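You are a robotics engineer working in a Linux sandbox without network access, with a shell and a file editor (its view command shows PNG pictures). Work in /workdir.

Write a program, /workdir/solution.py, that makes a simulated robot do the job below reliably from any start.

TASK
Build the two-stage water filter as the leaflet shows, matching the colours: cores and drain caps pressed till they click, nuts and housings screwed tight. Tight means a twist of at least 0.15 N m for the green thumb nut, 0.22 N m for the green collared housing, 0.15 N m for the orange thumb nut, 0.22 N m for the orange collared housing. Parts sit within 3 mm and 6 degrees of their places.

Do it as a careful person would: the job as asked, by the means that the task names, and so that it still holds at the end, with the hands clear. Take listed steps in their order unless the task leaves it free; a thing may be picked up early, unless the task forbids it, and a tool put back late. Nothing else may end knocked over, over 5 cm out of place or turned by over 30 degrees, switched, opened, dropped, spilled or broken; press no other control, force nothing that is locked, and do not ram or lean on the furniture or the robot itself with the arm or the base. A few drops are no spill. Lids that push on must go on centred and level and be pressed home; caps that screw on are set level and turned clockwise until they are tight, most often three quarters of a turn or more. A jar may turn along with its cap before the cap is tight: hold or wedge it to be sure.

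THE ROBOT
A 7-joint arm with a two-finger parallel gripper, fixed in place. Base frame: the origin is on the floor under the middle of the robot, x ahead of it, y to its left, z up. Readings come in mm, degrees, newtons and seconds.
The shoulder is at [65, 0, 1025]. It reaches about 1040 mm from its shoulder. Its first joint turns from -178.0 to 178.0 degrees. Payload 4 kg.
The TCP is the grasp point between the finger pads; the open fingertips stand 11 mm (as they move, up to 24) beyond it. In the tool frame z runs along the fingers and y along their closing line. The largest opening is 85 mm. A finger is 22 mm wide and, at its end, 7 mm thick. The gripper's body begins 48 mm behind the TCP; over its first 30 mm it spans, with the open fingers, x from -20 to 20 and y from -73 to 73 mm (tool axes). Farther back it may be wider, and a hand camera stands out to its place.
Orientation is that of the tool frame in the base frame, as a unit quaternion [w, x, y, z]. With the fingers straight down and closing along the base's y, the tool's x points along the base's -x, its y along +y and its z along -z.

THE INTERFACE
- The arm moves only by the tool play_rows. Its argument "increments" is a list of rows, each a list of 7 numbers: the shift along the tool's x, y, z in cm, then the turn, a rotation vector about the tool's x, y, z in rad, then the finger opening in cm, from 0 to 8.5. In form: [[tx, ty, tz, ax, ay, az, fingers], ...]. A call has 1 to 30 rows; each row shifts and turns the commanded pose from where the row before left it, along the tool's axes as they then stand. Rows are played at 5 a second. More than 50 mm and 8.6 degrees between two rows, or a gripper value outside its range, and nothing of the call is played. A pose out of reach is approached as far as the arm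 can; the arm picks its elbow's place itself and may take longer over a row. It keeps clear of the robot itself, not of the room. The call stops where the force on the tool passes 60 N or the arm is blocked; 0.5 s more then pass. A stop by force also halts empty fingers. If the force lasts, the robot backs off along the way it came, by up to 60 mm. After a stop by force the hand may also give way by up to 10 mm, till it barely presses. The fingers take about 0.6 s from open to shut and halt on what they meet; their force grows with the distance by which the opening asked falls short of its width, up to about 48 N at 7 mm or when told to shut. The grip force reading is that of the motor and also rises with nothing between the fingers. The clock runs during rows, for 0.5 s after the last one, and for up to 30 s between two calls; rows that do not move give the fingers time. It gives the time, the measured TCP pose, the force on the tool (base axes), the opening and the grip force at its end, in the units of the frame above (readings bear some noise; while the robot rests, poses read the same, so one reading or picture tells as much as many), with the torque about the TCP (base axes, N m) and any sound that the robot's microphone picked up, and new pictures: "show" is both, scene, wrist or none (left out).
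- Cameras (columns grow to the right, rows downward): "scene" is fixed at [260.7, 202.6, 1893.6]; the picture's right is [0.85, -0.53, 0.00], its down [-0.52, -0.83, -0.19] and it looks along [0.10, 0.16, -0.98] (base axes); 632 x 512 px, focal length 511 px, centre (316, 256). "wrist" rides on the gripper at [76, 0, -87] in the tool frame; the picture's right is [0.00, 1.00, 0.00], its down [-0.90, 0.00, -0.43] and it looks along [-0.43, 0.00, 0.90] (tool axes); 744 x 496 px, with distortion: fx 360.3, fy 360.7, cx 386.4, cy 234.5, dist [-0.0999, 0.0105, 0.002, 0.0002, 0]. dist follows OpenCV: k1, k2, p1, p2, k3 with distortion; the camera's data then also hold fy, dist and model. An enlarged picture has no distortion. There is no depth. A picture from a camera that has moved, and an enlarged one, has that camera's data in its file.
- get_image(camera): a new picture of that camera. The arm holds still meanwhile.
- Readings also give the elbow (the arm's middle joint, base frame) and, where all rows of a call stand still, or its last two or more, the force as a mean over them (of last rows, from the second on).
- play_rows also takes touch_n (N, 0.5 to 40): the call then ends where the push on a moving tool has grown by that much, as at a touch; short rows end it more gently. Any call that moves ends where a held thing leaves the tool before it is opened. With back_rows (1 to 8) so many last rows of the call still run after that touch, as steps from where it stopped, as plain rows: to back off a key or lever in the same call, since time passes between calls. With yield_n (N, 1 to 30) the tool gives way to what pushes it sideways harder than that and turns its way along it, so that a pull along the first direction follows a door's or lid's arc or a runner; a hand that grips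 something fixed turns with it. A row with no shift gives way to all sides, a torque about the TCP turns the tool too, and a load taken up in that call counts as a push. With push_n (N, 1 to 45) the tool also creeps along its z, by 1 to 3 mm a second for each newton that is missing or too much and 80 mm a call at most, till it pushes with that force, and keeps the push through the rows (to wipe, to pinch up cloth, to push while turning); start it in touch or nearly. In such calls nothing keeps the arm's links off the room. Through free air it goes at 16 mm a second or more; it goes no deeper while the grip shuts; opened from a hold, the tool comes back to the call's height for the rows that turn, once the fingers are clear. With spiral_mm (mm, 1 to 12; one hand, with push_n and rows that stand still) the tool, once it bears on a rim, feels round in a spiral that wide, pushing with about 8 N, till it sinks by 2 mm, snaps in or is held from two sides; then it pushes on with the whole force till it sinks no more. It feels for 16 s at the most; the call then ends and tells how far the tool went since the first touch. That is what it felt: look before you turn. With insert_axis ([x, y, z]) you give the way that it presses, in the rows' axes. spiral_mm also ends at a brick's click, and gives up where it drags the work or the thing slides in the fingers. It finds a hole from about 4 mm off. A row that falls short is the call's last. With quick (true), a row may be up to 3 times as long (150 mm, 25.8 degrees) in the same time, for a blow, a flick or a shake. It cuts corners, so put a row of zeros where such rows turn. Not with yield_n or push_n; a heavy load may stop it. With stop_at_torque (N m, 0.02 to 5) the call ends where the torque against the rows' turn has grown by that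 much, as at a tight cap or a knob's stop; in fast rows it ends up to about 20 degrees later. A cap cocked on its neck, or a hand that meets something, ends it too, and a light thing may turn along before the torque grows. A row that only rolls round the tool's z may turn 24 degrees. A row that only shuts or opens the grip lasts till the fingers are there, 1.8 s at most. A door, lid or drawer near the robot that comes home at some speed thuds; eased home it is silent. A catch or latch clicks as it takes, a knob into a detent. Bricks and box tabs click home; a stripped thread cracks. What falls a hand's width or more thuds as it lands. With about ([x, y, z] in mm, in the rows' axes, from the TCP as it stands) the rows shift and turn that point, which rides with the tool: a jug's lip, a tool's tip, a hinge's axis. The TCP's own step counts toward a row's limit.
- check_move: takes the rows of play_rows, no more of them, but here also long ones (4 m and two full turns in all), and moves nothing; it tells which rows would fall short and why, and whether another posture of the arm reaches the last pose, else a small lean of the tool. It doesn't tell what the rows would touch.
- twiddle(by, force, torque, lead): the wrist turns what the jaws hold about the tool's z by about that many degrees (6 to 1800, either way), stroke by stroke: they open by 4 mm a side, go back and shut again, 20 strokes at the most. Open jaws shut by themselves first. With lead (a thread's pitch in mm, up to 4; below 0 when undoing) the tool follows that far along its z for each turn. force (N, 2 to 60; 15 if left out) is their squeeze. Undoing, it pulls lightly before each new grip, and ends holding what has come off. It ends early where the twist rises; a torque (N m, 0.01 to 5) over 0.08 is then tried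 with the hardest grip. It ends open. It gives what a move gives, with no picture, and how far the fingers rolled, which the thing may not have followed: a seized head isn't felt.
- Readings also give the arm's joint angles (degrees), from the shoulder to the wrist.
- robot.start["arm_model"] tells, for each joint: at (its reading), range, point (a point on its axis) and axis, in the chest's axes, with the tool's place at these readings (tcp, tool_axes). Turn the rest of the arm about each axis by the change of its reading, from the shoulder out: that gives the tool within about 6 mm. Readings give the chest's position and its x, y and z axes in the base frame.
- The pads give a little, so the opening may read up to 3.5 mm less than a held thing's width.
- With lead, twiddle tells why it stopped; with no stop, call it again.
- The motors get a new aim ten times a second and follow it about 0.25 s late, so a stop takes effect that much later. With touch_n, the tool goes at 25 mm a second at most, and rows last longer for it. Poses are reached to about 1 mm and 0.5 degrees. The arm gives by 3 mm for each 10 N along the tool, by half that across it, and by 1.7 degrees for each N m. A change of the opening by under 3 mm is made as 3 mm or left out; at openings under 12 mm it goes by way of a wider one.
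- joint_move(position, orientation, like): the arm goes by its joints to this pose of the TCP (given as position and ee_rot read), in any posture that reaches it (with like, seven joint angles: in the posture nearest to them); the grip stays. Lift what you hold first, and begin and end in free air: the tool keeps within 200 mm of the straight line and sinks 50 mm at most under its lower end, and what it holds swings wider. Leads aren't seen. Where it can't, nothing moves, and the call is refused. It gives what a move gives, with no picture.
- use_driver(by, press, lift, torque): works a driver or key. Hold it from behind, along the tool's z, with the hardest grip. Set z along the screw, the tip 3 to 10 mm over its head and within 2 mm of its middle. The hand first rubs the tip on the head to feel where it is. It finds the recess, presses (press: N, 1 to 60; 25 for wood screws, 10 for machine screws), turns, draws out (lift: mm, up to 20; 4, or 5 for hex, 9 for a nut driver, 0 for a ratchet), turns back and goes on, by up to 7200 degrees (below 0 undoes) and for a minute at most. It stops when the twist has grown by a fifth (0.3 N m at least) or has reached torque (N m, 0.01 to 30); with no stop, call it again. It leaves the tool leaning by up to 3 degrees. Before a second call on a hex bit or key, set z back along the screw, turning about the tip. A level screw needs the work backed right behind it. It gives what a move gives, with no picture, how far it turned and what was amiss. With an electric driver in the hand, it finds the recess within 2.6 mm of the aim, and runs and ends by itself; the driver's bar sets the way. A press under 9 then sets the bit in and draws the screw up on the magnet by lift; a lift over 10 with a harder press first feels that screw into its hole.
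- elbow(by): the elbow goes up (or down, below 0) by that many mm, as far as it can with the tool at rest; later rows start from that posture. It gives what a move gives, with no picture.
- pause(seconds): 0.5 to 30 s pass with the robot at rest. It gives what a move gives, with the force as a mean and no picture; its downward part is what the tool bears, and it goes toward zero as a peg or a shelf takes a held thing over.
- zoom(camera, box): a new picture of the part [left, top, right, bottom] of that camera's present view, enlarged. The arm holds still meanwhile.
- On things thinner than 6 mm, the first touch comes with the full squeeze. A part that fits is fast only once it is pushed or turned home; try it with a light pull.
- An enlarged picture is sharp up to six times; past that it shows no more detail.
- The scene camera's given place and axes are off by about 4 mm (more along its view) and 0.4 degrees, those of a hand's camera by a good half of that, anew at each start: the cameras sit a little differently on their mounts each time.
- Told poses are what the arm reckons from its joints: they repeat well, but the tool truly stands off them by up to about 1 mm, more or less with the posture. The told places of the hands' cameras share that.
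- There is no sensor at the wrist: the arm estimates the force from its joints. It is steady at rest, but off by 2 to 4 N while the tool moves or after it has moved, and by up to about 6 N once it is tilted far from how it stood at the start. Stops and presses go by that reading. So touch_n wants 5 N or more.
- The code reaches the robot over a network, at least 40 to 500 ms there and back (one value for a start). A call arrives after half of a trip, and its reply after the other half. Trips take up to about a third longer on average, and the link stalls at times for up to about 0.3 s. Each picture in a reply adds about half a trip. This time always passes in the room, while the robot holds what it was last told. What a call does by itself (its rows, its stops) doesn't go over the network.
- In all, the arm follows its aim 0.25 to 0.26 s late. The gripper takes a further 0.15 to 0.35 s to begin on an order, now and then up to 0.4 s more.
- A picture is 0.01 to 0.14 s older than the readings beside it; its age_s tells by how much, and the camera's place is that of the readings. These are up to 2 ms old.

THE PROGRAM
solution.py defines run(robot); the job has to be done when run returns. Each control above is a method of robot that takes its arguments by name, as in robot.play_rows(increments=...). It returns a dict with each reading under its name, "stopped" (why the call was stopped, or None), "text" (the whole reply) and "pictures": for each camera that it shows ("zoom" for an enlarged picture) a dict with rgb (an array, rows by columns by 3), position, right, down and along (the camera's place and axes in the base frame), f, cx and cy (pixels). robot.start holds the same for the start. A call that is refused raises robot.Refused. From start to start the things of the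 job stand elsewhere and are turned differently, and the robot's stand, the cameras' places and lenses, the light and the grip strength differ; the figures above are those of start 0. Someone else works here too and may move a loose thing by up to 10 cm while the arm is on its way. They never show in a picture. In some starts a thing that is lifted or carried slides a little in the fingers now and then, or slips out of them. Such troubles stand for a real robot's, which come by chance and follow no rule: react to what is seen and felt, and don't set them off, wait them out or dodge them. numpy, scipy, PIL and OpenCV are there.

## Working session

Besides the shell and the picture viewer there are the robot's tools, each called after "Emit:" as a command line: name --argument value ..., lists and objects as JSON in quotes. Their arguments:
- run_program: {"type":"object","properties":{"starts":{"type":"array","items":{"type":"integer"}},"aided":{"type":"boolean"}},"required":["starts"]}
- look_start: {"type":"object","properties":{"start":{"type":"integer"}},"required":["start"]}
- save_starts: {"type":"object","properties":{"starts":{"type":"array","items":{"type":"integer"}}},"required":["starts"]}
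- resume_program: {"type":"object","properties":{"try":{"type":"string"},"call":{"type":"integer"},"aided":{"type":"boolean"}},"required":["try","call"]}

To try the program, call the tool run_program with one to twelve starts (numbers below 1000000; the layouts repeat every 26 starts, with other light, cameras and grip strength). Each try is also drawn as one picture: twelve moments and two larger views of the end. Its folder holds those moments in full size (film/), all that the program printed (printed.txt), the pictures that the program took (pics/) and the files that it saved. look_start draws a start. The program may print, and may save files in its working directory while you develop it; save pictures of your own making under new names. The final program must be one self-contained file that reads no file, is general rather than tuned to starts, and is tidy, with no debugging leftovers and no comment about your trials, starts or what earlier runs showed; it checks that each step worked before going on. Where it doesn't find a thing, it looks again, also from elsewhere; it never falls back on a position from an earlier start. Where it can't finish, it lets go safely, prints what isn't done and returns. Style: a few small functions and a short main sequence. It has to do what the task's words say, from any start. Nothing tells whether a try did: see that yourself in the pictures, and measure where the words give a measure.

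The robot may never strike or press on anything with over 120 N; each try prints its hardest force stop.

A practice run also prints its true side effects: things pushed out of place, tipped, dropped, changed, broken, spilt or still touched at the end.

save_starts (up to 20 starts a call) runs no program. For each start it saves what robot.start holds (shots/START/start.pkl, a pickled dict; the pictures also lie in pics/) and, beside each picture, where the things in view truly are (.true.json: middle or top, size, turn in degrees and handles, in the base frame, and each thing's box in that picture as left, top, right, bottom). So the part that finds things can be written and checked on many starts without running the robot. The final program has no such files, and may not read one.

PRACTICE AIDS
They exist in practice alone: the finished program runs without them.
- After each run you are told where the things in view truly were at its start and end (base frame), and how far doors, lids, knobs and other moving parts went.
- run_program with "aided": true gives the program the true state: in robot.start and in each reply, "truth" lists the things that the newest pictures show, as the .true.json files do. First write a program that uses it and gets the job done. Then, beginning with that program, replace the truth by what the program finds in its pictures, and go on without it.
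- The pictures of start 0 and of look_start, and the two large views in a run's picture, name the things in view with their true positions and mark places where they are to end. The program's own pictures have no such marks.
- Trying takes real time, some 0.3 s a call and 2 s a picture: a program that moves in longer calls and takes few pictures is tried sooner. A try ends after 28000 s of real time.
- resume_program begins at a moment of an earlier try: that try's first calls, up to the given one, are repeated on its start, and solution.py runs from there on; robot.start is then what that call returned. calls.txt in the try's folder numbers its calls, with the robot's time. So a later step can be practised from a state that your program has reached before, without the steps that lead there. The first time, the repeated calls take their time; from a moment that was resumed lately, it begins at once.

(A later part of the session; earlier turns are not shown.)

View /tmp/m064_0.png

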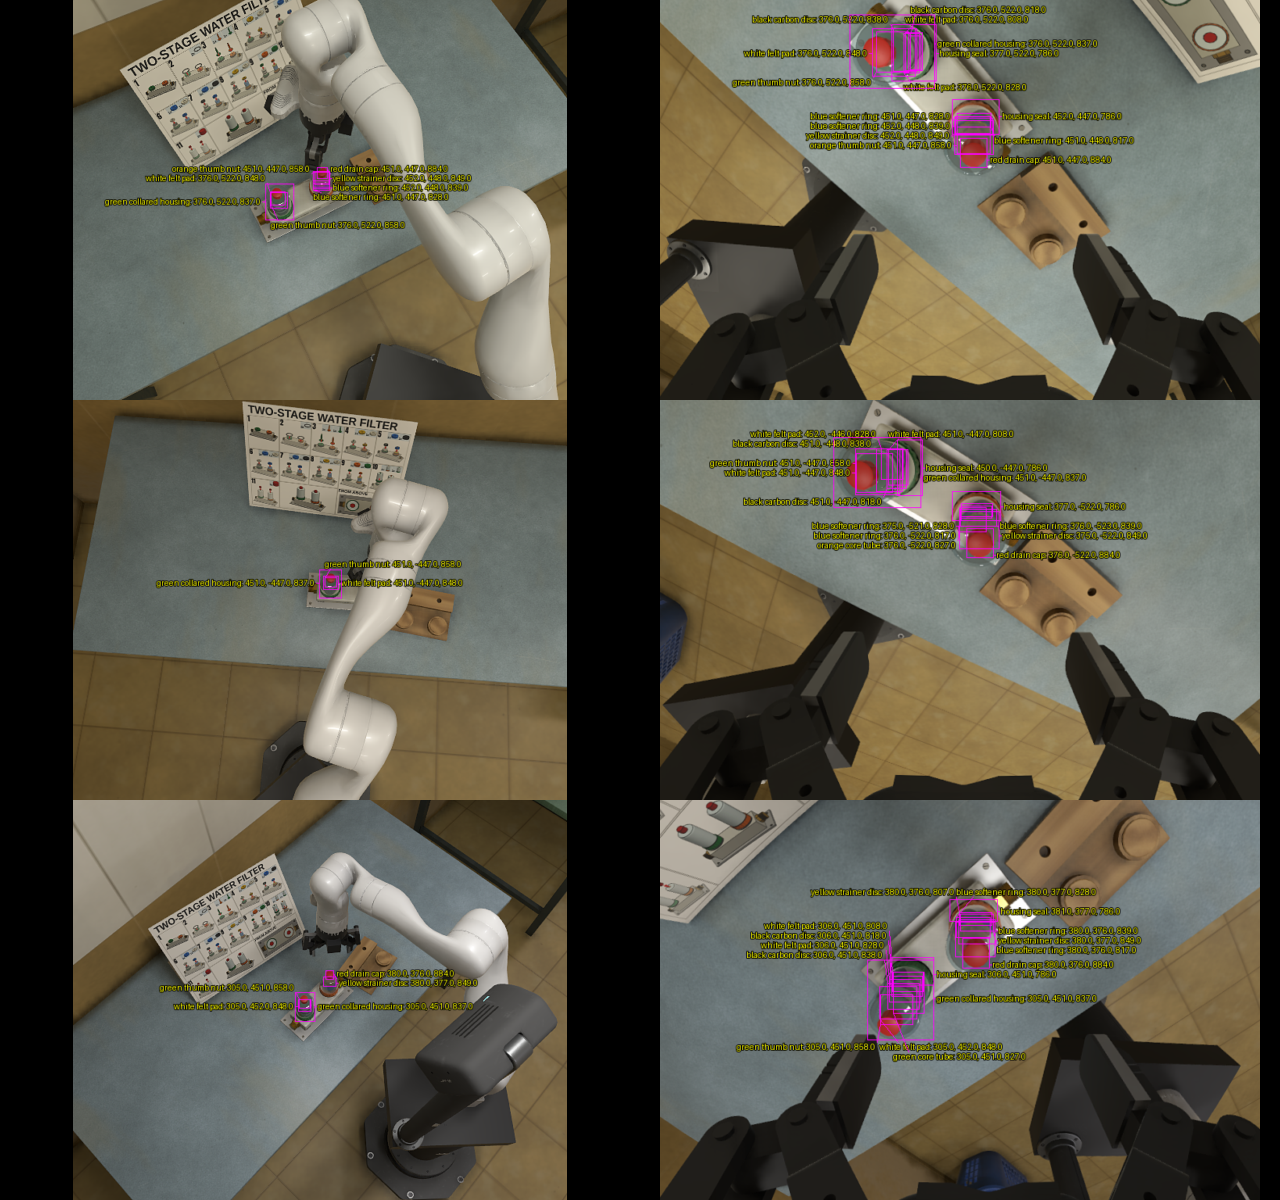

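View /tmp/m064_1.png

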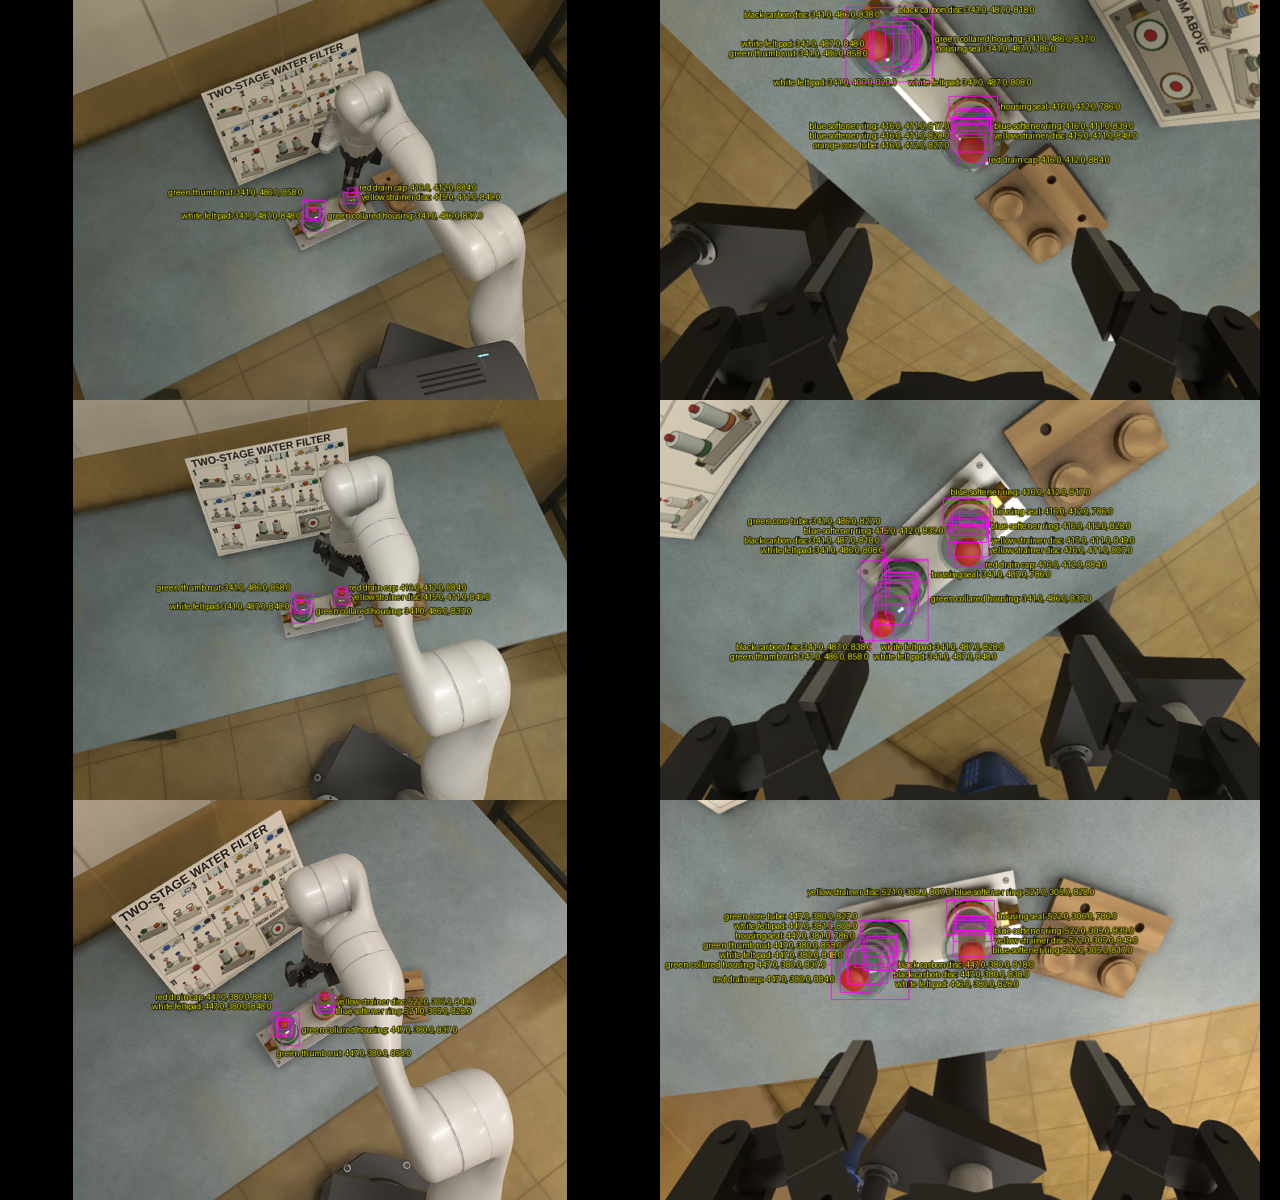

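```bash
cd /workdir && sed -n 1,470p solution.py
```

```text
"""Builds the two-stage water filter shown on the leaflet.

Lengths are in mm and angles in degrees. A pose is a 4x4 matrix. Every part is a solid of
revolution: its pose has its origin in the middle of its lower end and its z along its axis.
"""
import contextlib
import copy
import functools
import itertools
from dataclasses import dataclass, replace

import cv2
import numpy as np
from scipy import ndimage, optimize
from scipy.spatial import ConvexHull
from scipy.spatial.transform import Rotation

X, Y, Z = np.eye(3)


class Trouble(Exception):
    """A step did not work out."""


# ---------------------------------------------------------------- geometry

def unit(v):
    return v / np.maximum(np.linalg.norm(v, axis=-1, keepdims=True), 1e-9)


def wrap(angle):
    return (angle + 180) % 360 - 180


def heading(v):
    return np.degrees(np.arctan2(v[1], v[0]))


def angle_between(a, b):
    return np.degrees(np.arccos(np.clip(unit(a) @ unit(b), -1, 1)))


def turn(axis, degrees):
    return cv2.Rodrigues(unit(axis) * np.radians(degrees))[0]


def pose_of(position, axes=np.eye(3)):
    pose = np.eye(4)
    pose[:3, :3], pose[:3, 3] = axes, position
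    return pose


def carried(pose, points):
    return points @ pose[:3, :3].T + pose[:3, 3]


def shifted(pose, by):
    return pose_of(pose[:3, 3] + by, pose[:3, :3])


def swung(pose, rotation, pivot):
    return pose_of(pivot + rotation @ (pose[:3, 3] - pivot), rotation @ pose[:3, :3])


def angle_apart(a, b):
    return np.degrees(np.arccos(np.clip((np.sum(a[:3, :3] * b[:3, :3]) - 1) / 2, -1, 1)))


def between(start, goal, step):
    """Poses on the straight way from start to goal, at most a step and 8 degrees apart."""
    shift, spin = goal[:3, 3] - start[:3, 3], Rotation.from_matrix(goal[:3, :3] @ start[:3, :3].T).as_rotvec()
    count = int(max(np.linalg.norm(shift) / step, angle_apart(start, goal) / 8)) + 1
    return [pose_of(start[:3, 3] + shift * share, Rotation.from_rotvec(spin * share).as_matrix() @ start[:3, :3])
            for share in np.arange(1, count + 1) / count]


def tool_axes(yaw, lean=0.0, roll=0.0):
    """Fingers down with the camera's side towards yaw; lean swings the fingertips to that side, roll to its left."""
    return turn(Z, yaw) @ turn(X, 180 + roll) @ turn(Y, lean)


def yaw_lean_roll(pose):
    yaw, roll = heading(pose[:3, 1]) + 90, -np.degrees(np.arcsin(pose[2, 1]))
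    ahead, _, down = pose[:3, 2] @ tool_axes(yaw, 0, roll)
    return yaw, np.degrees(np.arctan2(ahead, down)), roll


def circle(count):
    angles = np.arange(count) * 2 * np.pi / count
    return np.stack([np.cos(angles), np.sin(angles), 0 * angles], axis=1)


def finger_reach(opening):
    """How far the fingertips stand beyond the TCP."""
    return np.interp(opening, [0, 11, 22, 37, 48, 58, 72, 85], [24.4, 24.4, 24.2, 22.9, 21.4, 19.4, 15.7, 10.8])


# ---------------------------------------------------------------- the parts

@dataclass(frozen=True)
class Kind:
    """A sort of part. Solids and glass are cylinders (from, to, radius) along its axis.

    bore is the radius of the hole through its first solid, and rests are the ways in which it
    can lie on a table: (tilt of its axis, height of its origin).
    """
    form: str
    colour: str
    solids: tuple
    rests: tuple
    bore: float = 0.0
    glass: tuple = ()

    @property
    def name(self):
        return f"{self.colour} {self.form}"

    @property
    def mask(self):
        return "thin black" if self.form == "seal" else self.colour

    @property
    def length(self):
        return max(solid[1] for solid in self.solids)

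    @property
    def radius(self):
        return max(solid[2] for solid in self.solids)


def puck(form, colour, height, radius, bore):
    return Kind(form, colour, ((0, height, radius),), ((0, 0), (90, radius - 0.5)), bore)


STAGES = ("green", "orange")
DISC = {colour: puck("disc", colour, height, 18.5, 7.0)
        for colour, height in (("white", 10), ("black", 10), ("blue", 11), ("yellow", 8))}
NUT = {colour: puck("nut", colour, 11, 14.9, 4.8) for colour in STAGES}
FELT = DISC["white"]
CAP = puck("cap", "red", 14, 10.5, 0)
SEAL = Kind("seal", "black", ((0, 4, 29.1),), ((0, 0),), 23.6)
BOSS = {colour: Kind("boss", colour, ((0, 16, 22.5),), ((0, 44),), 6.4) for colour in STAGES}
CORE = {colour: Kind("core", colour, ((0.5, 12, 5.5), (12, 15, 18.5), (15, 62, 6.0), (63, 77.5, 3.9)), ((103, 21),))
        for colour in STAGES}
HOUSING = {colour: Kind("housing", colour, ((0, 16, 28.8), (90, 98, 5.9)), ((92, 29), (0, 0)), 23.5, ((16, 90, 26.7),))
           for colour in STAGES}
STACKS = {"green": ("white", "black", "white", "black", "white"),
          "orange": ("yellow", "blue", "blue", "blue", "yellow")}
LOOSE = (*HOUSING.values(), *CORE.values(), *DISC.values(), *NUT.values(), CAP, SEAL)


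@dataclass(frozen=True)
class Step:
    """A part and its place: its height above the top of its stage's boss, and how much higher it lies while loose."""
    stage: str
    kind: Kind
    height: float
    loose: float = 0.0

    def __str__(self):
        return f"the {self.kind.name} of the {self.stage} stage"


def leaflet_steps():
    def stacked(stage, layers):
        return 3 + sum(DISC[colour].length for colour in STACKS[stage][:layers])

    return [*(Step(stage, SEAL, -16, 9) for stage in STAGES),
            *(Step(stage, CORE[stage], -12, 3) for stage in STAGES),
            *(Step(stage, DISC[STACKS[stage][layer]], stacked(stage, layer)) for layer in range(5) for stage in STAGES),
            *(Step(stage, NUT[stage], stacked(stage, 5), 60 - stacked(stage, 5)) for stage in STAGES),
            *(Step(stage, HOUSING[stage], -12, 6) for stage in STAGES),
            *(Step(stage, CAP, 77, 1) for stage in STAGES)]


@dataclass(eq=False)
class Part:
    kind: Kind
    pose: np.ndarray
    score: float = 1.0

    @property
    def middle(self):
        return carried(self.pose, Z * self.kind.length / 2)

    @property
    def tilt(self):
        return angle_between(self.pose[:3, 2], Z)

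    def overlaps(self, other):
        """Whether the two must be one and the same part."""
        reach = max(1.6 * self.kind.radius, self.kind.length)
        return other.kind is self.kind and np.linalg.norm(other.middle - self.middle) < reach


def centred(kind, place, level, rest, towards):
    """The pose of a part that rests on a level with the middle of its widest piece over a place."""
    low, high, _ = max(kind.solids, key=lambda solid: solid[2])
    axes = turn(Z, towards) @ turn(Y, rest[0])
    return pose_of([*(place - axes[:, 2] * (low + high) / 2)[:2], level + rest[1]], axes)


def aslant(kind, middle, *tilts):
    """Poses of a part about a middle, leaning every way by each of these angles."""
    leans = [turn(axis, tilt) for tilt in tilts for axis in circle(8 if tilt else 1)]
    return [pose_of(middle - axes[:, 2] * kind.length / 2, axes) for axes in leans]


def hull_points(kind, pose, margin=0.0):
    return carried(pose, np.concatenate([circle(12) * (r + margin) + Z * height
                                         for low, high, r in kind.solids + kind.glass
                                         for height in (low - margin, high + margin)]))


# ---------------------------------------------------------------- pictures

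HUES = {"red": (-12, 13), "orange": (14, 30), "yellow": (37, 56), "green": (95, 160), "blue": (200, 232)}
SATURATIONS = {"red": 0.36, "orange": 0.45, "yellow": 0.5, "green": 0.3, "blue": 0.42}


class View:
    """A picture with its camera; mount corrects the camera's told pose, and screens are parts that hide others."""

    def __init__(self, picture, mount=np.eye(4), hand=None, screens=()):
        self.rgb, self.hand, self.screens = picture["rgb"], hand, screens
        self.told = pose_of(picture["position"], np.column_stack([picture[k] for k in ("right", "down", "along")]))
        self.pose = self.told @ mount
        self.eye = self.pose[:3, 3]
        self.focal = np.array([picture["f"], picture.get("fy", picture["f"])])
        self.centre = np.array([picture["cx"], picture["cy"]]) - 0.5
        self.distortion = picture.get("dist", np.zeros(5))
        self.size = np.array(self.rgb.shape[1::-1])

    def project(self, points):
        local = (points - self.eye) @ self.pose[:3, :3]
        x, y = (local[..., k] / np.maximum(local[..., 2], 1e-3) for k in (0, 1))
        k1, k2, p1, p2, _ = self.distortion
        r2 = np.minimum(x * x + y * y, 4.0)
        radial = 1 + k1 * r2 + k2 * r2 * r2
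        bent = np.stack([x * radial + 2 * p1 * x * y + p2 * (r2 + 2 * x * x),
                         y * radial + 2 * p2 * x * y + p1 * (r2 + 2 * y * y)], axis=-1)
        return bent * self.focal + self.centre

    def on_level(self, pixels, z):
        """The points at height z that these pixels show."""
        flat = ((np.reshape(pixels, (-1, 1, 2)) - self.centre) / self.focal).astype(float)
        flat = cv2.undistortPoints(flat, np.eye(3), np.asarray(self.distortion, float))[:, 0]
        rays = np.column_stack([flat, np.ones(len(flat))]) @ self.pose[:3, :3].T
        return self.eye + rays * (z - self.eye[2]) / np.minimum(rays[:, 2:], -1e-3)

    def pixels_per_mm(self, points):
        return self.focal[0] / np.maximum((points - self.eye) @ self.pose[:3, 2], 1.0)

    def frames(self, points, margin=2):
        pixels = self.project(points)
        return np.all((pixels > margin) & (pixels < self.size - 1 - margin), axis=-1)

    def shows(self, points, margin=2):
        """Which points lie in the picture, and behind neither the hand nor a screen."""
        shown = self.frames(points, margin) & ~hidden_by_hand(points, self.eye, *self.hand)
        for part in self.screens:
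            shown &= ~hidden_by_part(points, self.eye, part.kind, part.pose)
        return shown


def ramp(values, middle, width):
    return np.clip((values - middle) / width + 0.5, 0, 1)


def hsv_layers(rgb):
    return cv2.split(cv2.cvtColor(cv2.GaussianBlur(rgb.astype(np.float32), (0, 0), 0.7), cv2.COLOR_RGB2HSV))


def hue_mask(layers, colour):
    """How surely each pixel has this colour, from 0 to 1."""
    hue, saturation, value = layers
    low, high = HUES[colour]
    in_hue = (high - low) / 2 - np.abs(wrap(hue - (low + high) / 2))
    return ramp(in_hue, 0, 4) * ramp(saturation, SATURATIONS[colour], 0.12) * ramp(value, 22, 15)


def sample(image, pixels):
    grid = pixels.reshape(-1, pixels.shape[-2], 2).astype(np.float32)
    values = cv2.remap(image, grid, None, cv2.INTER_LINEAR, borderMode=cv2.BORDER_REPLICATE)
    return values.reshape(pixels.shape[:-1] + image.shape[2:])


def has_colour(view, part):
    """Whether the upper end of a standing part shows the part's colour."""
    low, high, radius = part.kind.solids[-1]
    ring = carried(part.pose, high * Z + circle(24) * (radius + part.kind.bore * (low == 0)) / 2)
    layers, pixels = hsv_layers(view.rgb), view.project(ring[view.shows(ring)])
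    if len(pixels) < 3:
        return False
    shown = [colour for colour in HUES if sample(hue_mask(layers, colour), pixels).mean() > 0.4]
    bright = np.median(sample(layers[2], pixels)) > 0.48 * np.percentile(layers[2], 80)
    return part.kind.colour in (shown or ["white" if bright else "black"])


def sight_lines(points, eye, lengths):
    """For each point, the points so far along its way to the eye."""
    return points[:, None] + unit(eye - points)[:, None] * lengths[:, None]


def hidden_by_hand(points, eye, tool, opening):
    """Which points lie behind a finger or the palm."""
    rays = points[:, None] + (eye - points)[:, None] * np.linspace(0, 0.95, 96)[:, None]
    x, y, z = np.moveaxis(carried(np.linalg.inv(tool), rays), -1, 0)
    back, out = finger_reach(opening) - z, np.abs(y) - opening / 2
    finger = (np.abs(x) < 12.5) & (back > -1.5) & (out > -1.2) & (out < 9 + 0.25 * back)
    slit = np.interp(z, [-70, finger_reach(opening) - 42], [5, opening / 2 - 1]) * (z > -50)
    links = (np.abs(x) < 21) & (back > 36) & (np.abs(y) >= slit) & (np.abs(y) < 76)
    return (finger | links).any(axis=1)


def hidden_by_part(points, eye, kind, pose=np.eye(4)):
    """Which points lie behind a part."""
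    rays = carried(np.linalg.inv(pose), sight_lines(points, eye, np.geomspace(0.7, 100, 40)))
    height, radius = rays[..., 2], np.hypot(rays[..., 0], rays[..., 1])
    hidden = np.zeros(len(points), bool)
    for low, high, outer in kind.solids + kind.glass:
        inner = kind.bore if kind.bore and low == 0 else -1
        hidden |= ((height > low + 0.15) & (height < high - 0.15) & (radius < outer - 0.15)
                   & (radius > inner + 0.15)).any(axis=1)
    return hidden


def visible_edges(kind, pose, eye):
    """Points on the rims and outlines of a part that the eye sees, with their directions."""
    eye = carried(np.linalg.inv(pose), eye)
    points, tangents = [], []
    rims = [(height, r) for low, high, r in kind.solids for height in (low, high)]
    rims += [(height, kind.bore) for height in kind.solids[0][:2] if kind.bore]
    for height, r in rims:
        spokes = circle(int(np.clip(5 * r, 24, 110)))
        points.append(spokes * r + height * Z)
        tangents.append(np.cross(Z, spokes))
    for low, high, r in kind.solids:
        heights = np.arange(low + 1, high - 0.5, 1.0)[:, None]
        beside = np.degrees(np.arccos(min(1.0, r / max(np.hypot(*eye[:2]), 1e-6))))
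        for side in (-1, 1) if beside > 30 else ():
            points.append(turn(Z, heading(eye) + side * beside)[:, 0] * r + heights * Z)
            tangents.append(np.tile(Z, (len(heights), 1)))
    points, tangents = np.concatenate(points), np.concatenate(tangents)
    seen = ~hidden_by_part(points, eye, kind)
    return carried(pose, points[seen]), tangents[seen] @ pose[:3, :3].T


def edge_strengths(view, features, points, normals, offsets):
    """How clear an edge the picture has at these offsets (mm) across each point's edge, from 0 to 1."""
    scale = view.pixels_per_mm(points)[:, None, None]
    pixels = view.project(points)[:, None] + normals[:, None] * offsets[:, None] * scale
    half = normals[:, None] * np.maximum(0.22 * scale, 1.1)
    contrast = np.sum((sample(features, pixels + half) - sample(features, pixels - half)) ** 2, axis=-1)
    return contrast / (contrast + 0.2 ** 2) + 0.03 * np.sqrt(contrast)


def best_blend(strengths, offsets, slopes, start, spread):
    """The blend of movements that lays the most points on edges, by a narrowing random search."""
    random = np.random.default_rng(0)
    rows, step = np.arange(len(slopes)), offsets[1] - offsets[0]
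    mean, covariance = np.zeros(len(start)), np.eye(len(start)) * spread ** 2
    for count in (4000, 1000, 600, 400, 400, 300, 300):
        tries = random.multivariate_normal(mean, covariance, count)
        tries[0] = mean
        index = np.clip(np.rint((tries @ slopes.T - offsets[0]) / step), 0, len(offsets) - 1).astype(int)
        scores = strengths[rows, index].mean(axis=1) - 0.004 * np.sum((tries + start) ** 2, axis=1)
        best = tries[np.argsort(-scores)[:25]]
        mean = best[0]
        covariance = 1.3 * (best - mean).T @ (best - mean) / len(best) + 1e-9 * np.eye(len(start))
    return mean


def fit(view, kind, pose, shifts, turns=()):
    """Moves a part's model onto its edges in the picture.

    shifts (mm) and turns (axis times degrees) are the ways in which it may move, each as long as
    it is likely to be. Gives the pose and the share of the model's edges that the picture shows.
    """
    pixel = 1 / view.pixels_per_mm(pose[:3, 3])
    layers = np.log(cv2.GaussianBlur(view.rgb.astype(np.float32), (0, 0), max(0.6, 0.08 / pixel)) + 8)
    features = np.dstack([layers, 0.5 * hue_mask(hsv_layers(view.rgb), kind.colour)]) if kind.colour in HUES else layers
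    moves = np.array([[*s, 0, 0, 0] for s in shifts] + [[0, 0, 0, *np.radians(t)] for t in turns])
    blend, share = np.zeros(len(moves)), 0.0
    for spread, slack in ((1.0, 0.7), (0.4, 0.4), (0.2, 0.25), (0.1, 0.15)):
        pivot = carried(pose, Z * kind.length / 2)
        points, tangents = visible_edges(kind, pose, view.eye)
        seen = view.shows(points)
        if seen.sum() < 30:
            return pose, 0.0
        points, tangents = points[seen], tangents[seen]
        pixels = view.project(points)
        normals = unit(view.project(points + 0.1 * tangents) - pixels) @ [[0, 1], [-1, 0]]
        steps = moves[:, None, :3] + np.cross(moves[:, None, 3:], points - pivot)
        slopes = 100 * np.sum((view.project(points + 0.01 * steps) - pixels) * normals, axis=-1).T
        slopes /= view.pixels_per_mm(points)[:, None]
        span = 1.5 + 2.5 * spread * np.linalg.norm(slopes, axis=1).max()
        offsets = np.arange(-span, span, max(0.04, slack / 4))
        sharp = edge_strengths(view, features, points, normals, offsets)
        strengths = ndimage.gaussian_filter1d(sharp, slack / (offsets[1] - offsets[0]), axis=1)
        change = best_blend(strengths / np.percentile(strengths.max(axis=1), 80), offsets, slopes, blend, spread)
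        blend += change
        move = change @ moves
        pose = shifted(swung(pose, Rotation.from_rotvec(move[3:]).as_matrix(), pivot), move[:3])
        near = np.abs(offsets - (slopes @ change)[:, None]) < 0.35
        share = np.mean((sharp * near).max(axis=1) > 0.3)
    return pose, share


def locate(view, kind, guesses, across=2.5):
    """The part that fits the picture best, free to shift and lean from any of these poses."""
    fits = [fit(view, kind, guess, [across * X, across * Y, 2.5 * Z], 4.5 * guess[:3, :2].T) for guess in guesses]
    return Part(kind, *max(fits, key=lambda one: one[1]))


# ---------------------------------------------------------------- finding parts

class Chart:
    """A view redrawn as a map of the table round a point, with a mask for each colour."""
    CELLS = 800

    def __init__(self, view, focus):
        self.view, self.level = view, focus[2]
        self.cell = 2.4 * np.linalg.norm(focus - view.eye) / self.CELLS
        self.corner = focus[:2] - self.cell * self.CELLS / 2
        grid = self.points(np.dstack(np.meshgrid(np.arange(self.CELLS), np.arange(self.CELLS))))
        self.framed = view.frames(grid)
        rgb = sample(view.rgb, view.project(grid)).astype(np.float32)
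        layers = _, saturation, value = hsv_layers(rgb)
        self.masks = {colour: hue_mask(layers, colour) * self.framed for colour in HUES}
        red, _, blue = cv2.split(np.log(cv2.GaussianBlur(rgb, (0, 0), 1.2) + 4))
        pale = self.framed & (saturation < 0.3) & (value > 50)
        warmth = red - blue - (np.percentile((red - blue)[pale], 20) if pale.any() else 0)
        lighter, darker, dark_lines = (cv2.morphologyEx(np.log(value + 4), way, self.square(side)) for way, side in (
            (cv2.MORPH_TOPHAT, 44), (cv2.MORPH_BLACKHAT, 44), (cv2.MORPH_BLACKHAT, 13)))
        plain = ramp(warmth, 0.05, 0.06) * ramp(-saturation, -0.42, 0.1) * self.framed
        self.masks["white"] = plain * ramp(lighter, 0.2, 0.12)
        self.masks["black"] = plain * ramp(darker, 0.38, 0.2)
        dull = ramp(warmth, 0, 0.06) * (saturation < 0.65) * self.framed
        self.masks["thin black"] = dull * ramp(dark_lines, 0.25, 0.2)
        self.masks["paper"] = pale * ramp(warmth, 0.12, 0.04) * (value > np.median(value[self.framed]))
        self.masks["wood"] = self.framed * ramp(warmth, 0.5, 0.1)

    def wipe(self, part):
        for name in {part.kind.mask, part.kind.colour}:
            self.masks[name] *= 1 - self.cover(part.kind, part.pose, 7)

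    def square(self, side):
        return np.ones((int(side / self.cell) | 1,) * 2, np.uint8)

    def points(self, cells):
        flat = self.corner + np.asarray(cells) * self.cell
        return np.concatenate([flat, np.full_like(flat[..., :1], self.level)], axis=-1)

    def cells(self, points):
        """Where points show on the map."""
        eye = self.view.eye
        flat = eye[:2] + (points[..., :2] - eye[:2]) * (eye[2] - self.level) / np.maximum(eye[2] - points[..., 2:], 1)
        return (flat - self.corner) / self.cell

    def behind(self, cell, z):
        """The point at height z that shows in a cell."""
        eye = self.view.eye
        return eye + (self.points(cell) - eye) * (eye[2] - z) / (eye[2] - self.level)

    def silhouette(self, kind, pose):
        """The coloured area of a part as a small image, and the cell of that image's corner."""
        spokes = circle(20)
        cells = self.cells(hull_points(kind, pose, 5))
        corner = np.floor(cells.min(axis=0)).astype(int)
```

```bash
cd /workdir && sed -n 471,930p solution.py
```

```text
        image = np.zeros(np.ceil(cells.max(axis=0) - corner).astype(int)[::-1] + 1, np.uint8)

        def area(radius, *heights):
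            outline = self.cells(carried(pose, np.concatenate([spokes * radius + Z * h for h in heights]))) - corner
            return cv2.fillConvexPoly(0 * image, cv2.convexHull((outline * 16).astype(np.int32)), 1, shift=4) > 0

        eye = carried(np.linalg.inv(pose), self.view.eye)[2]
        for body in sorted(kind.solids + kind.glass, key=lambda body: -max(body[0] - eye, eye - body[1])):
            low, high, radius = body
            image[area(radius - self.cell / 2, low, high)] = body not in kind.glass
            if kind.bore and low == 0:
                image[area(kind.bore, low) & area(kind.bore, high)] = 0
        return image, corner

    def cover(self, kind, pose, widened=0):
        """Which cells a part colours."""
        image, corner = self.silhouette(kind, pose)
        return window(cv2.dilate(image, self.square(widened)), -corner, self.framed.shape)


def window(image, corner, shape):
    return cv2.warpAffine(image, np.array([[1.0, 0, -corner[0]], [0, 1, -corner[1]]]), tuple(map(int, shape[::-1])))


def best_match(chart, mask, box, kind, pose):
    """Slides a part's silhouette over a box of the mask: how well it fits where it fits best, and the pose there."""
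    image, corner = chart.silhouette(kind, pose)
    halo = cv2.dilate(image, chart.square(9)) - image
    weights = (image / image.sum() - halo / halo.sum()).astype(np.float32)
    first = box[:2] - np.rint(ndimage.center_of_mass(image)[::-1]).astype(int)
    scores = cv2.matchTemplate(window(mask, first, box[:1:-1] + image.shape), weights, cv2.TM_CCORR)
    _, score, _, place = cv2.minMaxLoc(scores)
    origin = chart.behind(chart.cells(pose[:3, 3]) + first + place - corner, pose[2, 3])
    return score, image.sum(), pose_of(origin, pose[:3, :3])


def refit(view, part, spread=2.0):
    """Lays a part that rests on a level top onto its edges; the score is the share of them that show."""
    turns = [2 * spread * Z] if part.tilt > 45 else []
    return Part(part.kind, *fit(view, part.kind, part.pose, [spread * X, spread * Y], turns))


def explain_patch(chart, mask, patch, box, guesses, level):
    """Yields the parts whose silhouettes, one after the other, fit a patch of a mask best."""
    centre = box[:2] + box[2:] / 2
    while patch.sum() * chart.cell ** 2 > 180:
        options = [(kind, centred(kind, chart.behind(centre, level + rest[1]), level, rest, towards))
                   for kind, rest in guesses for towards in (range(0, 360, 10) if rest[0] else [0])]
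        for keep in (10, 1):
            matches = [(*best_match(chart, mask, box, kind, pose), kind) for kind, pose in options]
            matches.sort(key=lambda match: -match[0] * min(1, match[1] / patch.sum()) ** 0.2)
            options = [(kind, pose) for _, _, pose, kind in matches[:keep]]
        score, _, pose, kind = matches[0]
        if score < 0.52:
            return
        mask, patch = (image * (1 - chart.cover(kind, pose, 7)) for image in (mask, patch))
        yield Part(kind, pose, score)


def right_way_round(chart, part):
    """Only its nipple tells on which side of its collar a housing's glass lies, if the collar is seen edge on."""
    if not part.kind.glass or angle_between(chart.view.eye - part.middle, part.pose[:3, 2]) > 112:
        return True
    nipple = carried(part.pose, (part.kind.length - 3) * Z) + np.concatenate([2 * circle(6), 6 * circle(10)])
    return sample(chart.masks[part.kind.colour], chart.cells(nipple)).max() > 0.4


def guess_parts(chart, guesses, level, allowed):
    """Yields what looks like a part, out of guesses (kind, rest), in the allowed places of a level top."""
    for name in dict.fromkeys(kind.mask for kind, _ in guesses):
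        mask, alike = chart.masks[name], [guess for guess in guesses if guess[0].mask == name]
        patches = cv2.dilate((mask > 0.5).astype(np.uint8), chart.square(5))
        _, labels, boxes, _ = cv2.connectedComponentsWithStats(patches)
        for label, (*box, area) in enumerate(boxes):
            if not label or area * chart.cell ** 2 < 250 or max(box[2:]) * chart.cell > 400:
                continue
            patch = mask * (labels == label)
            if allowed(chart.points(np.argwhere(patch > 0.5)[::12, ::-1])).sum() * 12 * chart.cell ** 2 < 150:
                continue
            for guess in explain_patch(chart, mask, patch, np.array(box), alike, level):
                shown = chart.view.shows(hull_points(guess.kind, guess.pose)).mean()
                if shown > 0.9 and allowed(guess.middle[None])[0]:
                    yield guess


def find_parts(chart, guesses, level, allowed=lambda points: np.ones(len(points), bool)):
    """The guessed parts whose edges the picture bears out. They are wiped off the chart."""
    found = []
    for guess in guess_parts(chart, guesses, level, allowed):
        part = refit(chart.view, guess)
        if part.score > 0.75 and part.score + guess.score > 1.54 and right_way_round(chart, part) \
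                and not any(map(part.overlaps, found)):
            found.append(part)
            chart.wipe(part)
    return found


# ---------------------------------------------------------------- reach and room

UPPER_ARM, FOREARM, WRIST = 420.8, 314.3, 309.5


def wrist_of(pose):
    return pose[:3, 3] - WRIST * pose[:3, 2]


def joints_for(shoulder, pose):
    """The joint angles for a tool pose, with the elbow up."""
    wrist = wrist_of(pose) - shoulder
    bend = np.arccos(np.clip((wrist @ wrist - UPPER_ARM ** 2 - FOREARM ** 2) / (2 * UPPER_ARM * FOREARM), -1, 1))
    pitch = angle_between(wrist, Z) - np.degrees(np.arctan2(FOREARM * np.sin(bend), UPPER_ARM + FOREARM * np.cos(bend)))
    hand = (turn(Z, heading(wrist)) @ turn(Y, pitch + np.degrees(bend))).T @ pose[:3, :3] @ turn(Z, 180)
    return np.array([heading(wrist), pitch, 0, np.degrees(bend), -heading(hand[:, 2]),
                     angle_between(hand[:, 2], Z), heading(hand[2] * [-1, -1, 1])])


def in_reach(shoulder, pose, slack=0):
    """Whether the arm takes this pose well away from its limits and from a straight wrist."""
    _, _, _, bend, twist, nod, roll = joints_for(shoulder, pose)
    return 24 - slack < bend < 132 + slack and abs(twist) < 125 + slack and 18 - slack < nod < 106 + slack \
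        and abs(roll) < 158 + slack


def box_points(x, y, z, spacing):
    grids = [np.linspace(low, high, int(np.ceil((high - low) / spacing)) + 1) for low, high in (x, y, z)]
    points = np.stack(np.meshgrid(*grids), axis=-1).reshape(-1, 3)
    return points[np.isin(points[:, 0], x) | np.isin(points[:, 1], y) | np.isin(points[:, 2], z)]


@functools.lru_cache(64)
def hand_points(opening):
    """Points on the outside of the hand, in the tool frame."""
    tip, half = finger_reach(opening), opening / 2
    finger = np.concatenate([box_points((-wide, wide), (half, half + thick), (tip - back, tip - back), 8)
                             for back, wide, thick in ((0, 11, 7.5), (10, 11, 13), (22, 12, 16), (36, 14, 22),
                                                       (50, 20, 36))])
    return np.concatenate([
        finger, finger * [1, -1, 1], box_points((-20, 20), (-73, 73), (-80, -48), 21),
        box_points((66, 98), (-15, 15), (-118, -84), 17), box_points((38, 80), (-45, 45), (-180, -125), 30),
        box_points((-57, -30), (-25, 25), (-120, -75), 27),
        *(circle(14) * (38 if back < 130 else 47) - back * Z for back in range(75, 360, 28))])


def block(middle, along, half_length, half_width, top, rounding=0.0):
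    """An obstacle that stands on the table: a box with rounded corners."""
    return [*middle[:2], along, half_length - rounding, half_width - rounding, rounding, top]


def part_blocks(kind, pose):
    flat, steep = np.hypot(*pose[:2, 2]), abs(pose[2, 2])
    return [block(middle, heading(pose[:3, 2]), half * flat + r * steep, r,
                  middle[2] + half * steep + r * flat, r * steep)
            for low, high, r in kind.solids + kind.glass
            for half, middle in [((high - low) / 2, carried(pose, Z * (low + high) / 2))]]


def from_corner(u, v):
    """The signed distance from the region where both u and v are negative."""
    return np.hypot(np.maximum(u, 0), np.maximum(v, 0)) + np.minimum(np.maximum(u, v), 0)


def distances(points, blocks):
    """How far each point is from the nearest block; negative inside one."""
    x, y, along, half_length, half_width, rounding, top = np.array(blocks, float).T
    dx, dy = points[..., :1] - x, points[..., 1:2] - y
    cos, sin = np.cos(np.radians(along)), np.sin(np.radians(along))
    u, v = np.abs(dx * cos + dy * sin) - half_length, np.abs(dy * cos - dx * sin) - half_width
    return from_corner(from_corner(u, v) - rounding, points[..., 2:] - top).min(axis=-1)


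def sweep(shoulder, start, goal, detour=False):
    """Poses from start to goal along which the wrist swings round the shoulder and never rolls past its stop.

    The detour leads higher up, at an easy reach and with the fingers pointing down.
    """
    def numbers(pose):
        wrist, (yaw, lean, roll) = wrist_of(pose) - shoulder, yaw_lean_roll(pose)
        return np.array([heading(wrist), np.hypot(*wrist[:2]), pose[2, 3], wrap(yaw - heading(wrist)), lean, roll])

    def pose_at(azimuth, radius, z, yaw, lean, roll):
        axes = tool_axes(azimuth + yaw, lean, roll)
        return pose_of([*(shoulder + radius * turn(Z, azimuth)[:, 0] + WRIST * axes[:, 2])[:2], z], axes)

    def eased(azimuth, radius, z, yaw, *_):
        return np.array([azimuth, np.clip(radius, 400, 560), z + 80, yaw, 0, 0])

    first, last = numbers(start), numbers(goal)
    stops = [first, eased(*first), eased(*last), last] if detour else [first, last]
    poses = [start]
    for a, b in zip(stops, stops[1:]):
        count = int(np.linalg.norm((b - a) / [3.6, 42, 42, 7.5, 6, 6])) + 1
        poses += [pose_at(*(a + (b - a) * k / count)) for k in range(1, count + 1)]
    return poses[:-1] + [goal]


# ---------------------------------------------------------------- the bench

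class Bench:
    """What is known of the table and of everything on it."""
    BOSS_HEIGHT, BOSS_SPACING = 60, 106
    PEG_HEIGHT, PEG_SPACING, STEP_HEIGHT = 18, 92, 21

    def __init__(self, table):
        self.table = table
        self.bosses = {}
        self.leaflet, self.stand, self.pegs = [], [], []
        self.loose, self.built = [], {}
        self.ground = []

    @property
    def middle(self):
        return sum(self.bosses.values()) / 2

    def goal(self, step, above=0.0):
        return pose_of(self.bosses[step.stage] + (step.height + above) * Z)

    def needs(self, kind):
        return sum(step.kind is kind and step not in self.built for step in leaflet_steps())

    def known(self, kind):
        return [part for part in self.loose if part.kind is kind]

    def parts_on(self, stage):
        return [part for step, part in self.built.items() if step.stage == stage]

    def screens(self, step):
        """What stands on a stage besides the step's own part."""
        boss = Part(BOSS[step.stage], pose_of(self.bosses[step.stage] - BOSS[step.stage].length * Z))
        return [boss] + [part for other, part in self.built.items() if other.stage == step.stage and other != step]

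    def top_of(self, stage):
        return max([self.bosses[stage][2]] + [part.pose[2, 3] + part.kind.length for part in self.parts_on(stage)])

    def fixed_blocks(self, without=None):
        """The manifold, the leaflet, the stand and what is built, but for one stage."""
        along = heading(self.bosses["orange"] - self.bosses["green"])
        blocks = [block(self.middle, along, length, width, self.table + height)
                  for length, width, height in ((115, 50, 5), (87, 33, 44), (112, 15, 40))]
        for stage in set(STAGES) - {without}:
            blocks.append(block(self.bosses[stage], 0, 23, 23, self.bosses[stage][2], 23))
            blocks += [b for part in self.parts_on(stage) for b in part_blocks(part.kind, part.pose)]
        return blocks + self.leaflet + self.stand

    def loose_blocks(self, without=None):
        return [b for part in self.loose if part is not without for b in part_blocks(part.kind, part.pose)]

    def blocks(self, without=None):
        """All obstacles but one loose part or one stage."""
        return self.fixed_blocks(without) + self.loose_blocks(without)

    def free_spots(self, shoulder):
        """The roomiest places within easy reach, among the things that were seen on the table."""
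        grid = self.middle * [1, 1, 0] + [[*at, self.table] for at in itertools.product(range(-330, 331, 22), repeat=2)]
        walls = ConvexHull(np.array(self.ground)[:, :2]).equations
        inside = (grid[:, :2] @ walls[:, :2].T + walls[:, 2]).max(axis=1) < -10
        stretch = np.abs(np.linalg.norm((grid - shoulder)[:, :2], axis=1) - 500)
        worth = np.minimum(distances(grid, self.blocks()), 110) - 0.1 * stretch - 1000 * ~inside
        spots = []
        for spot in grid[np.argsort(-worth)[:np.sum(worth > 30)]]:
            if all(np.linalg.norm(spot - other) > 60 for other in spots):
                spots.append(spot)
        return spots[:6]

    def in_sight(self, points, eye):
        """Which points no fixed thing hides from the eye."""
        return distances(sight_lines(points, eye, np.geomspace(7, 240, 20)), self.fixed_blocks()).min(axis=1) > 0

    def find_bosses(self, chart):
        found = find_parts(chart, [(kind, kind.rests[0]) for kind in BOSS.values()], self.table)
        for green, orange in itertools.product(*([part for part in found if part.kind is BOSS[s]] for s in STAGES)):
            if abs(np.linalg.norm(green.middle - orange.middle) - self.BOSS_SPACING) < 8:
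                self.bosses = {part.kind.colour: carried(part.pose, Z * part.kind.length) for part in (green, orange)}
        return bool(self.bosses)

    def find_leaflet(self, charts):
        """The leaflet's foot is the straight near edge of the large patch of paper behind the manifold."""
        back = np.cross(Z, unit(self.bosses["orange"] - self.bosses["green"]))
        back *= np.sign(back @ self.middle)
        axes, paper = np.column_stack([np.cross(back, Z), back]), []
        for chart in charts:
            mask = cv2.morphologyEx((chart.masks["paper"] > 0.5).astype(np.uint8), cv2.MORPH_OPEN, chart.square(3))
            _, labels, boxes, centres = cv2.connectedComponentsWithStats(mask)
            large = (boxes[:, 4] * chart.cell ** 2 > 6000) & ((chart.points(centres) - self.middle) @ back > 110)
            paper.append((chart.points(np.argwhere(large[labels] & (labels > 0))[:, ::-1]) - self.middle) @ axes)
        paper = np.concatenate(paper)
        strips = np.rint(paper[:, 0] / 10)
        edge = np.array([[10 * strip, paper[strips == strip, 1].min()] for strip in np.unique(strips)])
        lines = [np.polyfit(*edge[[i, j]].T, 1) for i, j in itertools.combinations(range(len(edge)), 2) if j - i > 3]
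        fits = [np.abs(np.polyval(line, edge[:, 0]) - edge[:, 1]) < 3 for line in lines if abs(line[0]) < 0.5]
        if not fits:
            return False
        on_line = max(fits, key=sum)
        line, across = np.polyfit(*edge[on_line].T, 1), edge[on_line, 0]
        first, last = (self.middle + axes @ [u, np.polyval(line, u)] for u in (across[0], across[-1]))
        back, steps = np.cross(Z, unit(last - first)), (0, 10, 20, 35, 50, 70, 100, 130, 200)
        self.leaflet = [block((first + last) / 2 + back * (near + 100), heading(last - first),
                              np.linalg.norm(last - first) / 2 + 8, 100, self.table + 1.5 * min(far, 175))
                        for near, far in zip(steps, steps[1:])]
        return True

    def find_stand(self, chart, seals):
        """The stand is known by the two seals on its pegs; most of its wood lies behind them."""
        for first, second in itertools.combinations([seal.pose[:3, 3] for seal in seals], 2):
            if abs(np.linalg.norm(second - first) - self.PEG_SPACING) < 6:
                middle, along = (first + second) / 2, heading(second - first)
                back = max((turn(Z, along + side)[:, 0] for side in (-90, 90)), key=lambda back: sample(
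                    chart.masks["wood"], chart.cells(middle + back * np.arange(45, 90, 3)[:, None])).mean())
                self.pegs = self.pegs or [first.copy(), second.copy()]
                self.stand = [block(middle + back * 27, along, 81, 66, self.table + 6),
                              block(middle + back * 67, along, 81, 26, self.table + 25),
                              *(block(peg, 0, 25, 25, self.table + self.STEP_HEIGHT, 25) for peg in (first, second))]

    def observe(self, chart, odd=()):
        """Brings the loose parts up to date. Kinds in odd are sought in unusual positions too."""
        def in_sight(points):
            return self.in_sight(points, chart.view.eye)

        def off_stages(points):
            return np.min([np.linalg.norm((points - top)[:, :2], axis=1) for top in self.bosses.values()], axis=0) > 50

        seals = find_parts(chart, [(SEAL, SEAL.rests[0])], self.table + self.PEG_HEIGHT, off_stages)
        self.find_stand(chart, seals)
        gone = [part for part in self.loose if self.is_gone(chart, part)]
        odd = {*odd, *(part.kind for part in self.loose if abs(part.tilt - part.kind.rests[0][0]) > 30)}
        found = seals + find_parts(chart, [(kind, kind.rests[0]) for kind in LOOSE], self.table, in_sight)
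        found += find_parts(chart, [(kind, rest) for kind in odd for rest in kind.rests[1:]], self.table, in_sight)
        self.loose = found + [old for old in self.loose if old not in gone and not any(map(old.overlaps, found))]
        self.ground += [part.middle for part in found]
        return found

    def suspects(self, chart, kind):
        """What is left on an observed chart that may be a part lying aslant or on top of something."""
        def off_leaflet(points):
            return distances(points, self.leaflet) > 0

        known = [part.middle for part in self.loose + list(self.built.values()) if part.kind.colour == kind.colour]
        known += [top for stage, top in self.bosses.items() if stage == kind.colour]
        leaning = [(tilt, kind.radius * np.sin(np.radians(tilt))) for tilt in (20, 40, 60) if kind is SEAL]
        guesses = guess_parts(chart, [(kind, rest) for rest in (*kind.rests, *leaning)], self.table, off_leaflet)
        return [guess for guess in guesses if all(
            np.linalg.norm(chart.cells(guess.middle) - chart.cells(point)) * chart.cell > 22 for point in known)]

    def is_gone(self, chart, part):
        """Whether a part's place is in plain view and bare of its colour."""
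        if not (chart.view.shows(hull_points(part.kind, part.pose), 50).all()
                and self.in_sight(part.middle[None], chart.view.eye)[0]):
            return False
        cover = chart.cover(part.kind, part.pose) > 0
        return cover.any() and chart.masks[part.kind.mask][cover].mean() < 0.35


# ---------------------------------------------------------------- the arm

class Arm:
    """Moves the tool to poses in the base frame and keeps the newest readings."""

    def __init__(self, robot):
        self.robot = robot
        self.mount = np.eye(4)
        axis, pitch_axis = robot.start["arm_model"]["point"][:2]
        self.shoulder = np.add(robot.start["chest position"], [*axis[:2], pitch_axis[2]])
        self.wide = robot.start["pictures"]["wrist"]
        self.clicked = False
        self.load = None
        self.sides = itertools.cycle((0, 45, -45))
        self.note(robot.start)
        self.opening = self.gap
        self.camera_in_tool = np.linalg.inv(self.pose) @ View(self.wide).told

    def note(self, reply):
        w, x, y, z = reply["ee_rot"]
        self.aim = self.pose = pose_of(reply["position"], Rotation.from_quat([x, y, z, w]).as_matrix())
        self.gap, self.squeeze = reply["finger_gap"], reply["gripper_force"]
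        self.joints = np.array(reply["joint angles"])
        self.clicked |= any(sound in str(reply.get("heard")) for sound in ("snap", "click"))
        return reply

    @property
    def holds(self):
        return self.load is not None and self.squeeze > 1.5 and self.gap > 2

    def row(self, step):
        return [*map(float, step[:3, 3] / 10), *map(float, Rotation.from_matrix(step[:3, :3]).as_rotvec()),
                float(np.clip(self.opening, 0, 85) / 10)]

    def play(self, *poses, opening=None, step=45.0, rest=0, **options):
        """Goes through the poses in straight lines. Gives why it stopped early, or None."""
        if opening is not None:
            self.opening = opening
        aims = [self.aim]
        for pose in poses:
            aims += between(aims[-1], pose, step)
        aims += aims[-1:] * rest
        for first in range(0, len(aims) - 1, 30):
            batch = aims[first:first + 31]
            rows = [self.row(np.linalg.inv(a) @ b) for a, b in zip(batch, batch[1:])]
            stopped = self.note(self.robot.play_rows(increments=rows, show="none", **options))["stopped"]
            if stopped:
                return stopped.split(";")[0]
            self.aim = batch[-1]
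        return None

    def move(self, *poses, **options):
        stopped = self.play(*poses, **options)
        if stopped:
            raise Trouble(f"the arm {stopped}")
        if np.linalg.norm(self.pose[:3, 3] - self.aim[:3, 3]) > 2.5 or angle_apart(self.pose, self.aim) > 1.2:
            self.aim = self.pose

    def settle(self, pose, within=0.5, **options):
        """Goes to a pose in free air and corrects what the arm misses it by."""
        for _ in range(4):
            self.move(pose, rest=1, step=20.0, **options)
            if np.linalg.norm(self.pose[:3, 3] - pose[:3, 3]) < within:
                return
            self.aim = pose_of((self.aim[:3, 3] + 2 * self.pose[:3, 3]) / 3, self.pose[:3, :3])
        if np.linalg.norm(self.pose[:3, 3] - pose[:3, 3]) > 4 or angle_apart(self.pose, pose) > 3:
            raise Trouble("the arm does not get to its pose")

    def feel(self, pose, force=7, step=5.0):
        """Goes towards a pose until the tool touches something. Gives whether it did."""
        stopped = self.play(pose, step=step, touch_n=force)
        if stopped and "left the tool" in stopped:
            self.grip(self.opening)
            if self.holds or self.load is None:
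                stopped = self.play(pose, step=step, touch_n=force)
        if stopped and "force" not in stopped:
            raise Trouble(f"the arm {stopped}")
        return bool(stopped)

    def press(self, force, wipe=0 * X, **options):
        """Pushes along the tool with a force, wiping so far over what it bears on."""
        self.play(shifted(self.aim, wipe), step=0.6, rest=8, push_n=force, **options)
        self.aim = self.pose

    def twist(self, by, torque, pitch):
        """Turns what is between the fingers. Gives whether the twist rose to the torque."""
        stopped = self.note(self.robot.twiddle(by=by, torque=torque, lead=pitch))["stopped"]
        self.opening = self.gap
        if stopped and "torque" not in stopped:
            raise Trouble(f"the turning stopped: {stopped}")
        return bool(stopped)

    def rise(self, height, step=20.0):
        self.move(shifted(self.aim, height * Z), step=step, rest=1)

    def withdraw(self, height):
        """Rises with empty fingers, past the stop that may come as they part from a thing."""
        goal = shifted(self.pose, height * Z)
        if self.play(goal, step=25.0, rest=1):
            self.move(goal, step=25.0, rest=1)
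        self.aim = self.pose

    def grip(self, opening):
        self.play(self.aim, opening=opening, rest=1)

    def repose(self, pose):
        """Goes to a pose high in the air by the joints, so that the elbow ends upright."""
        x, y, z, w = map(float, Rotation.from_matrix(pose[:3, :3]).as_quat())
        try:
```

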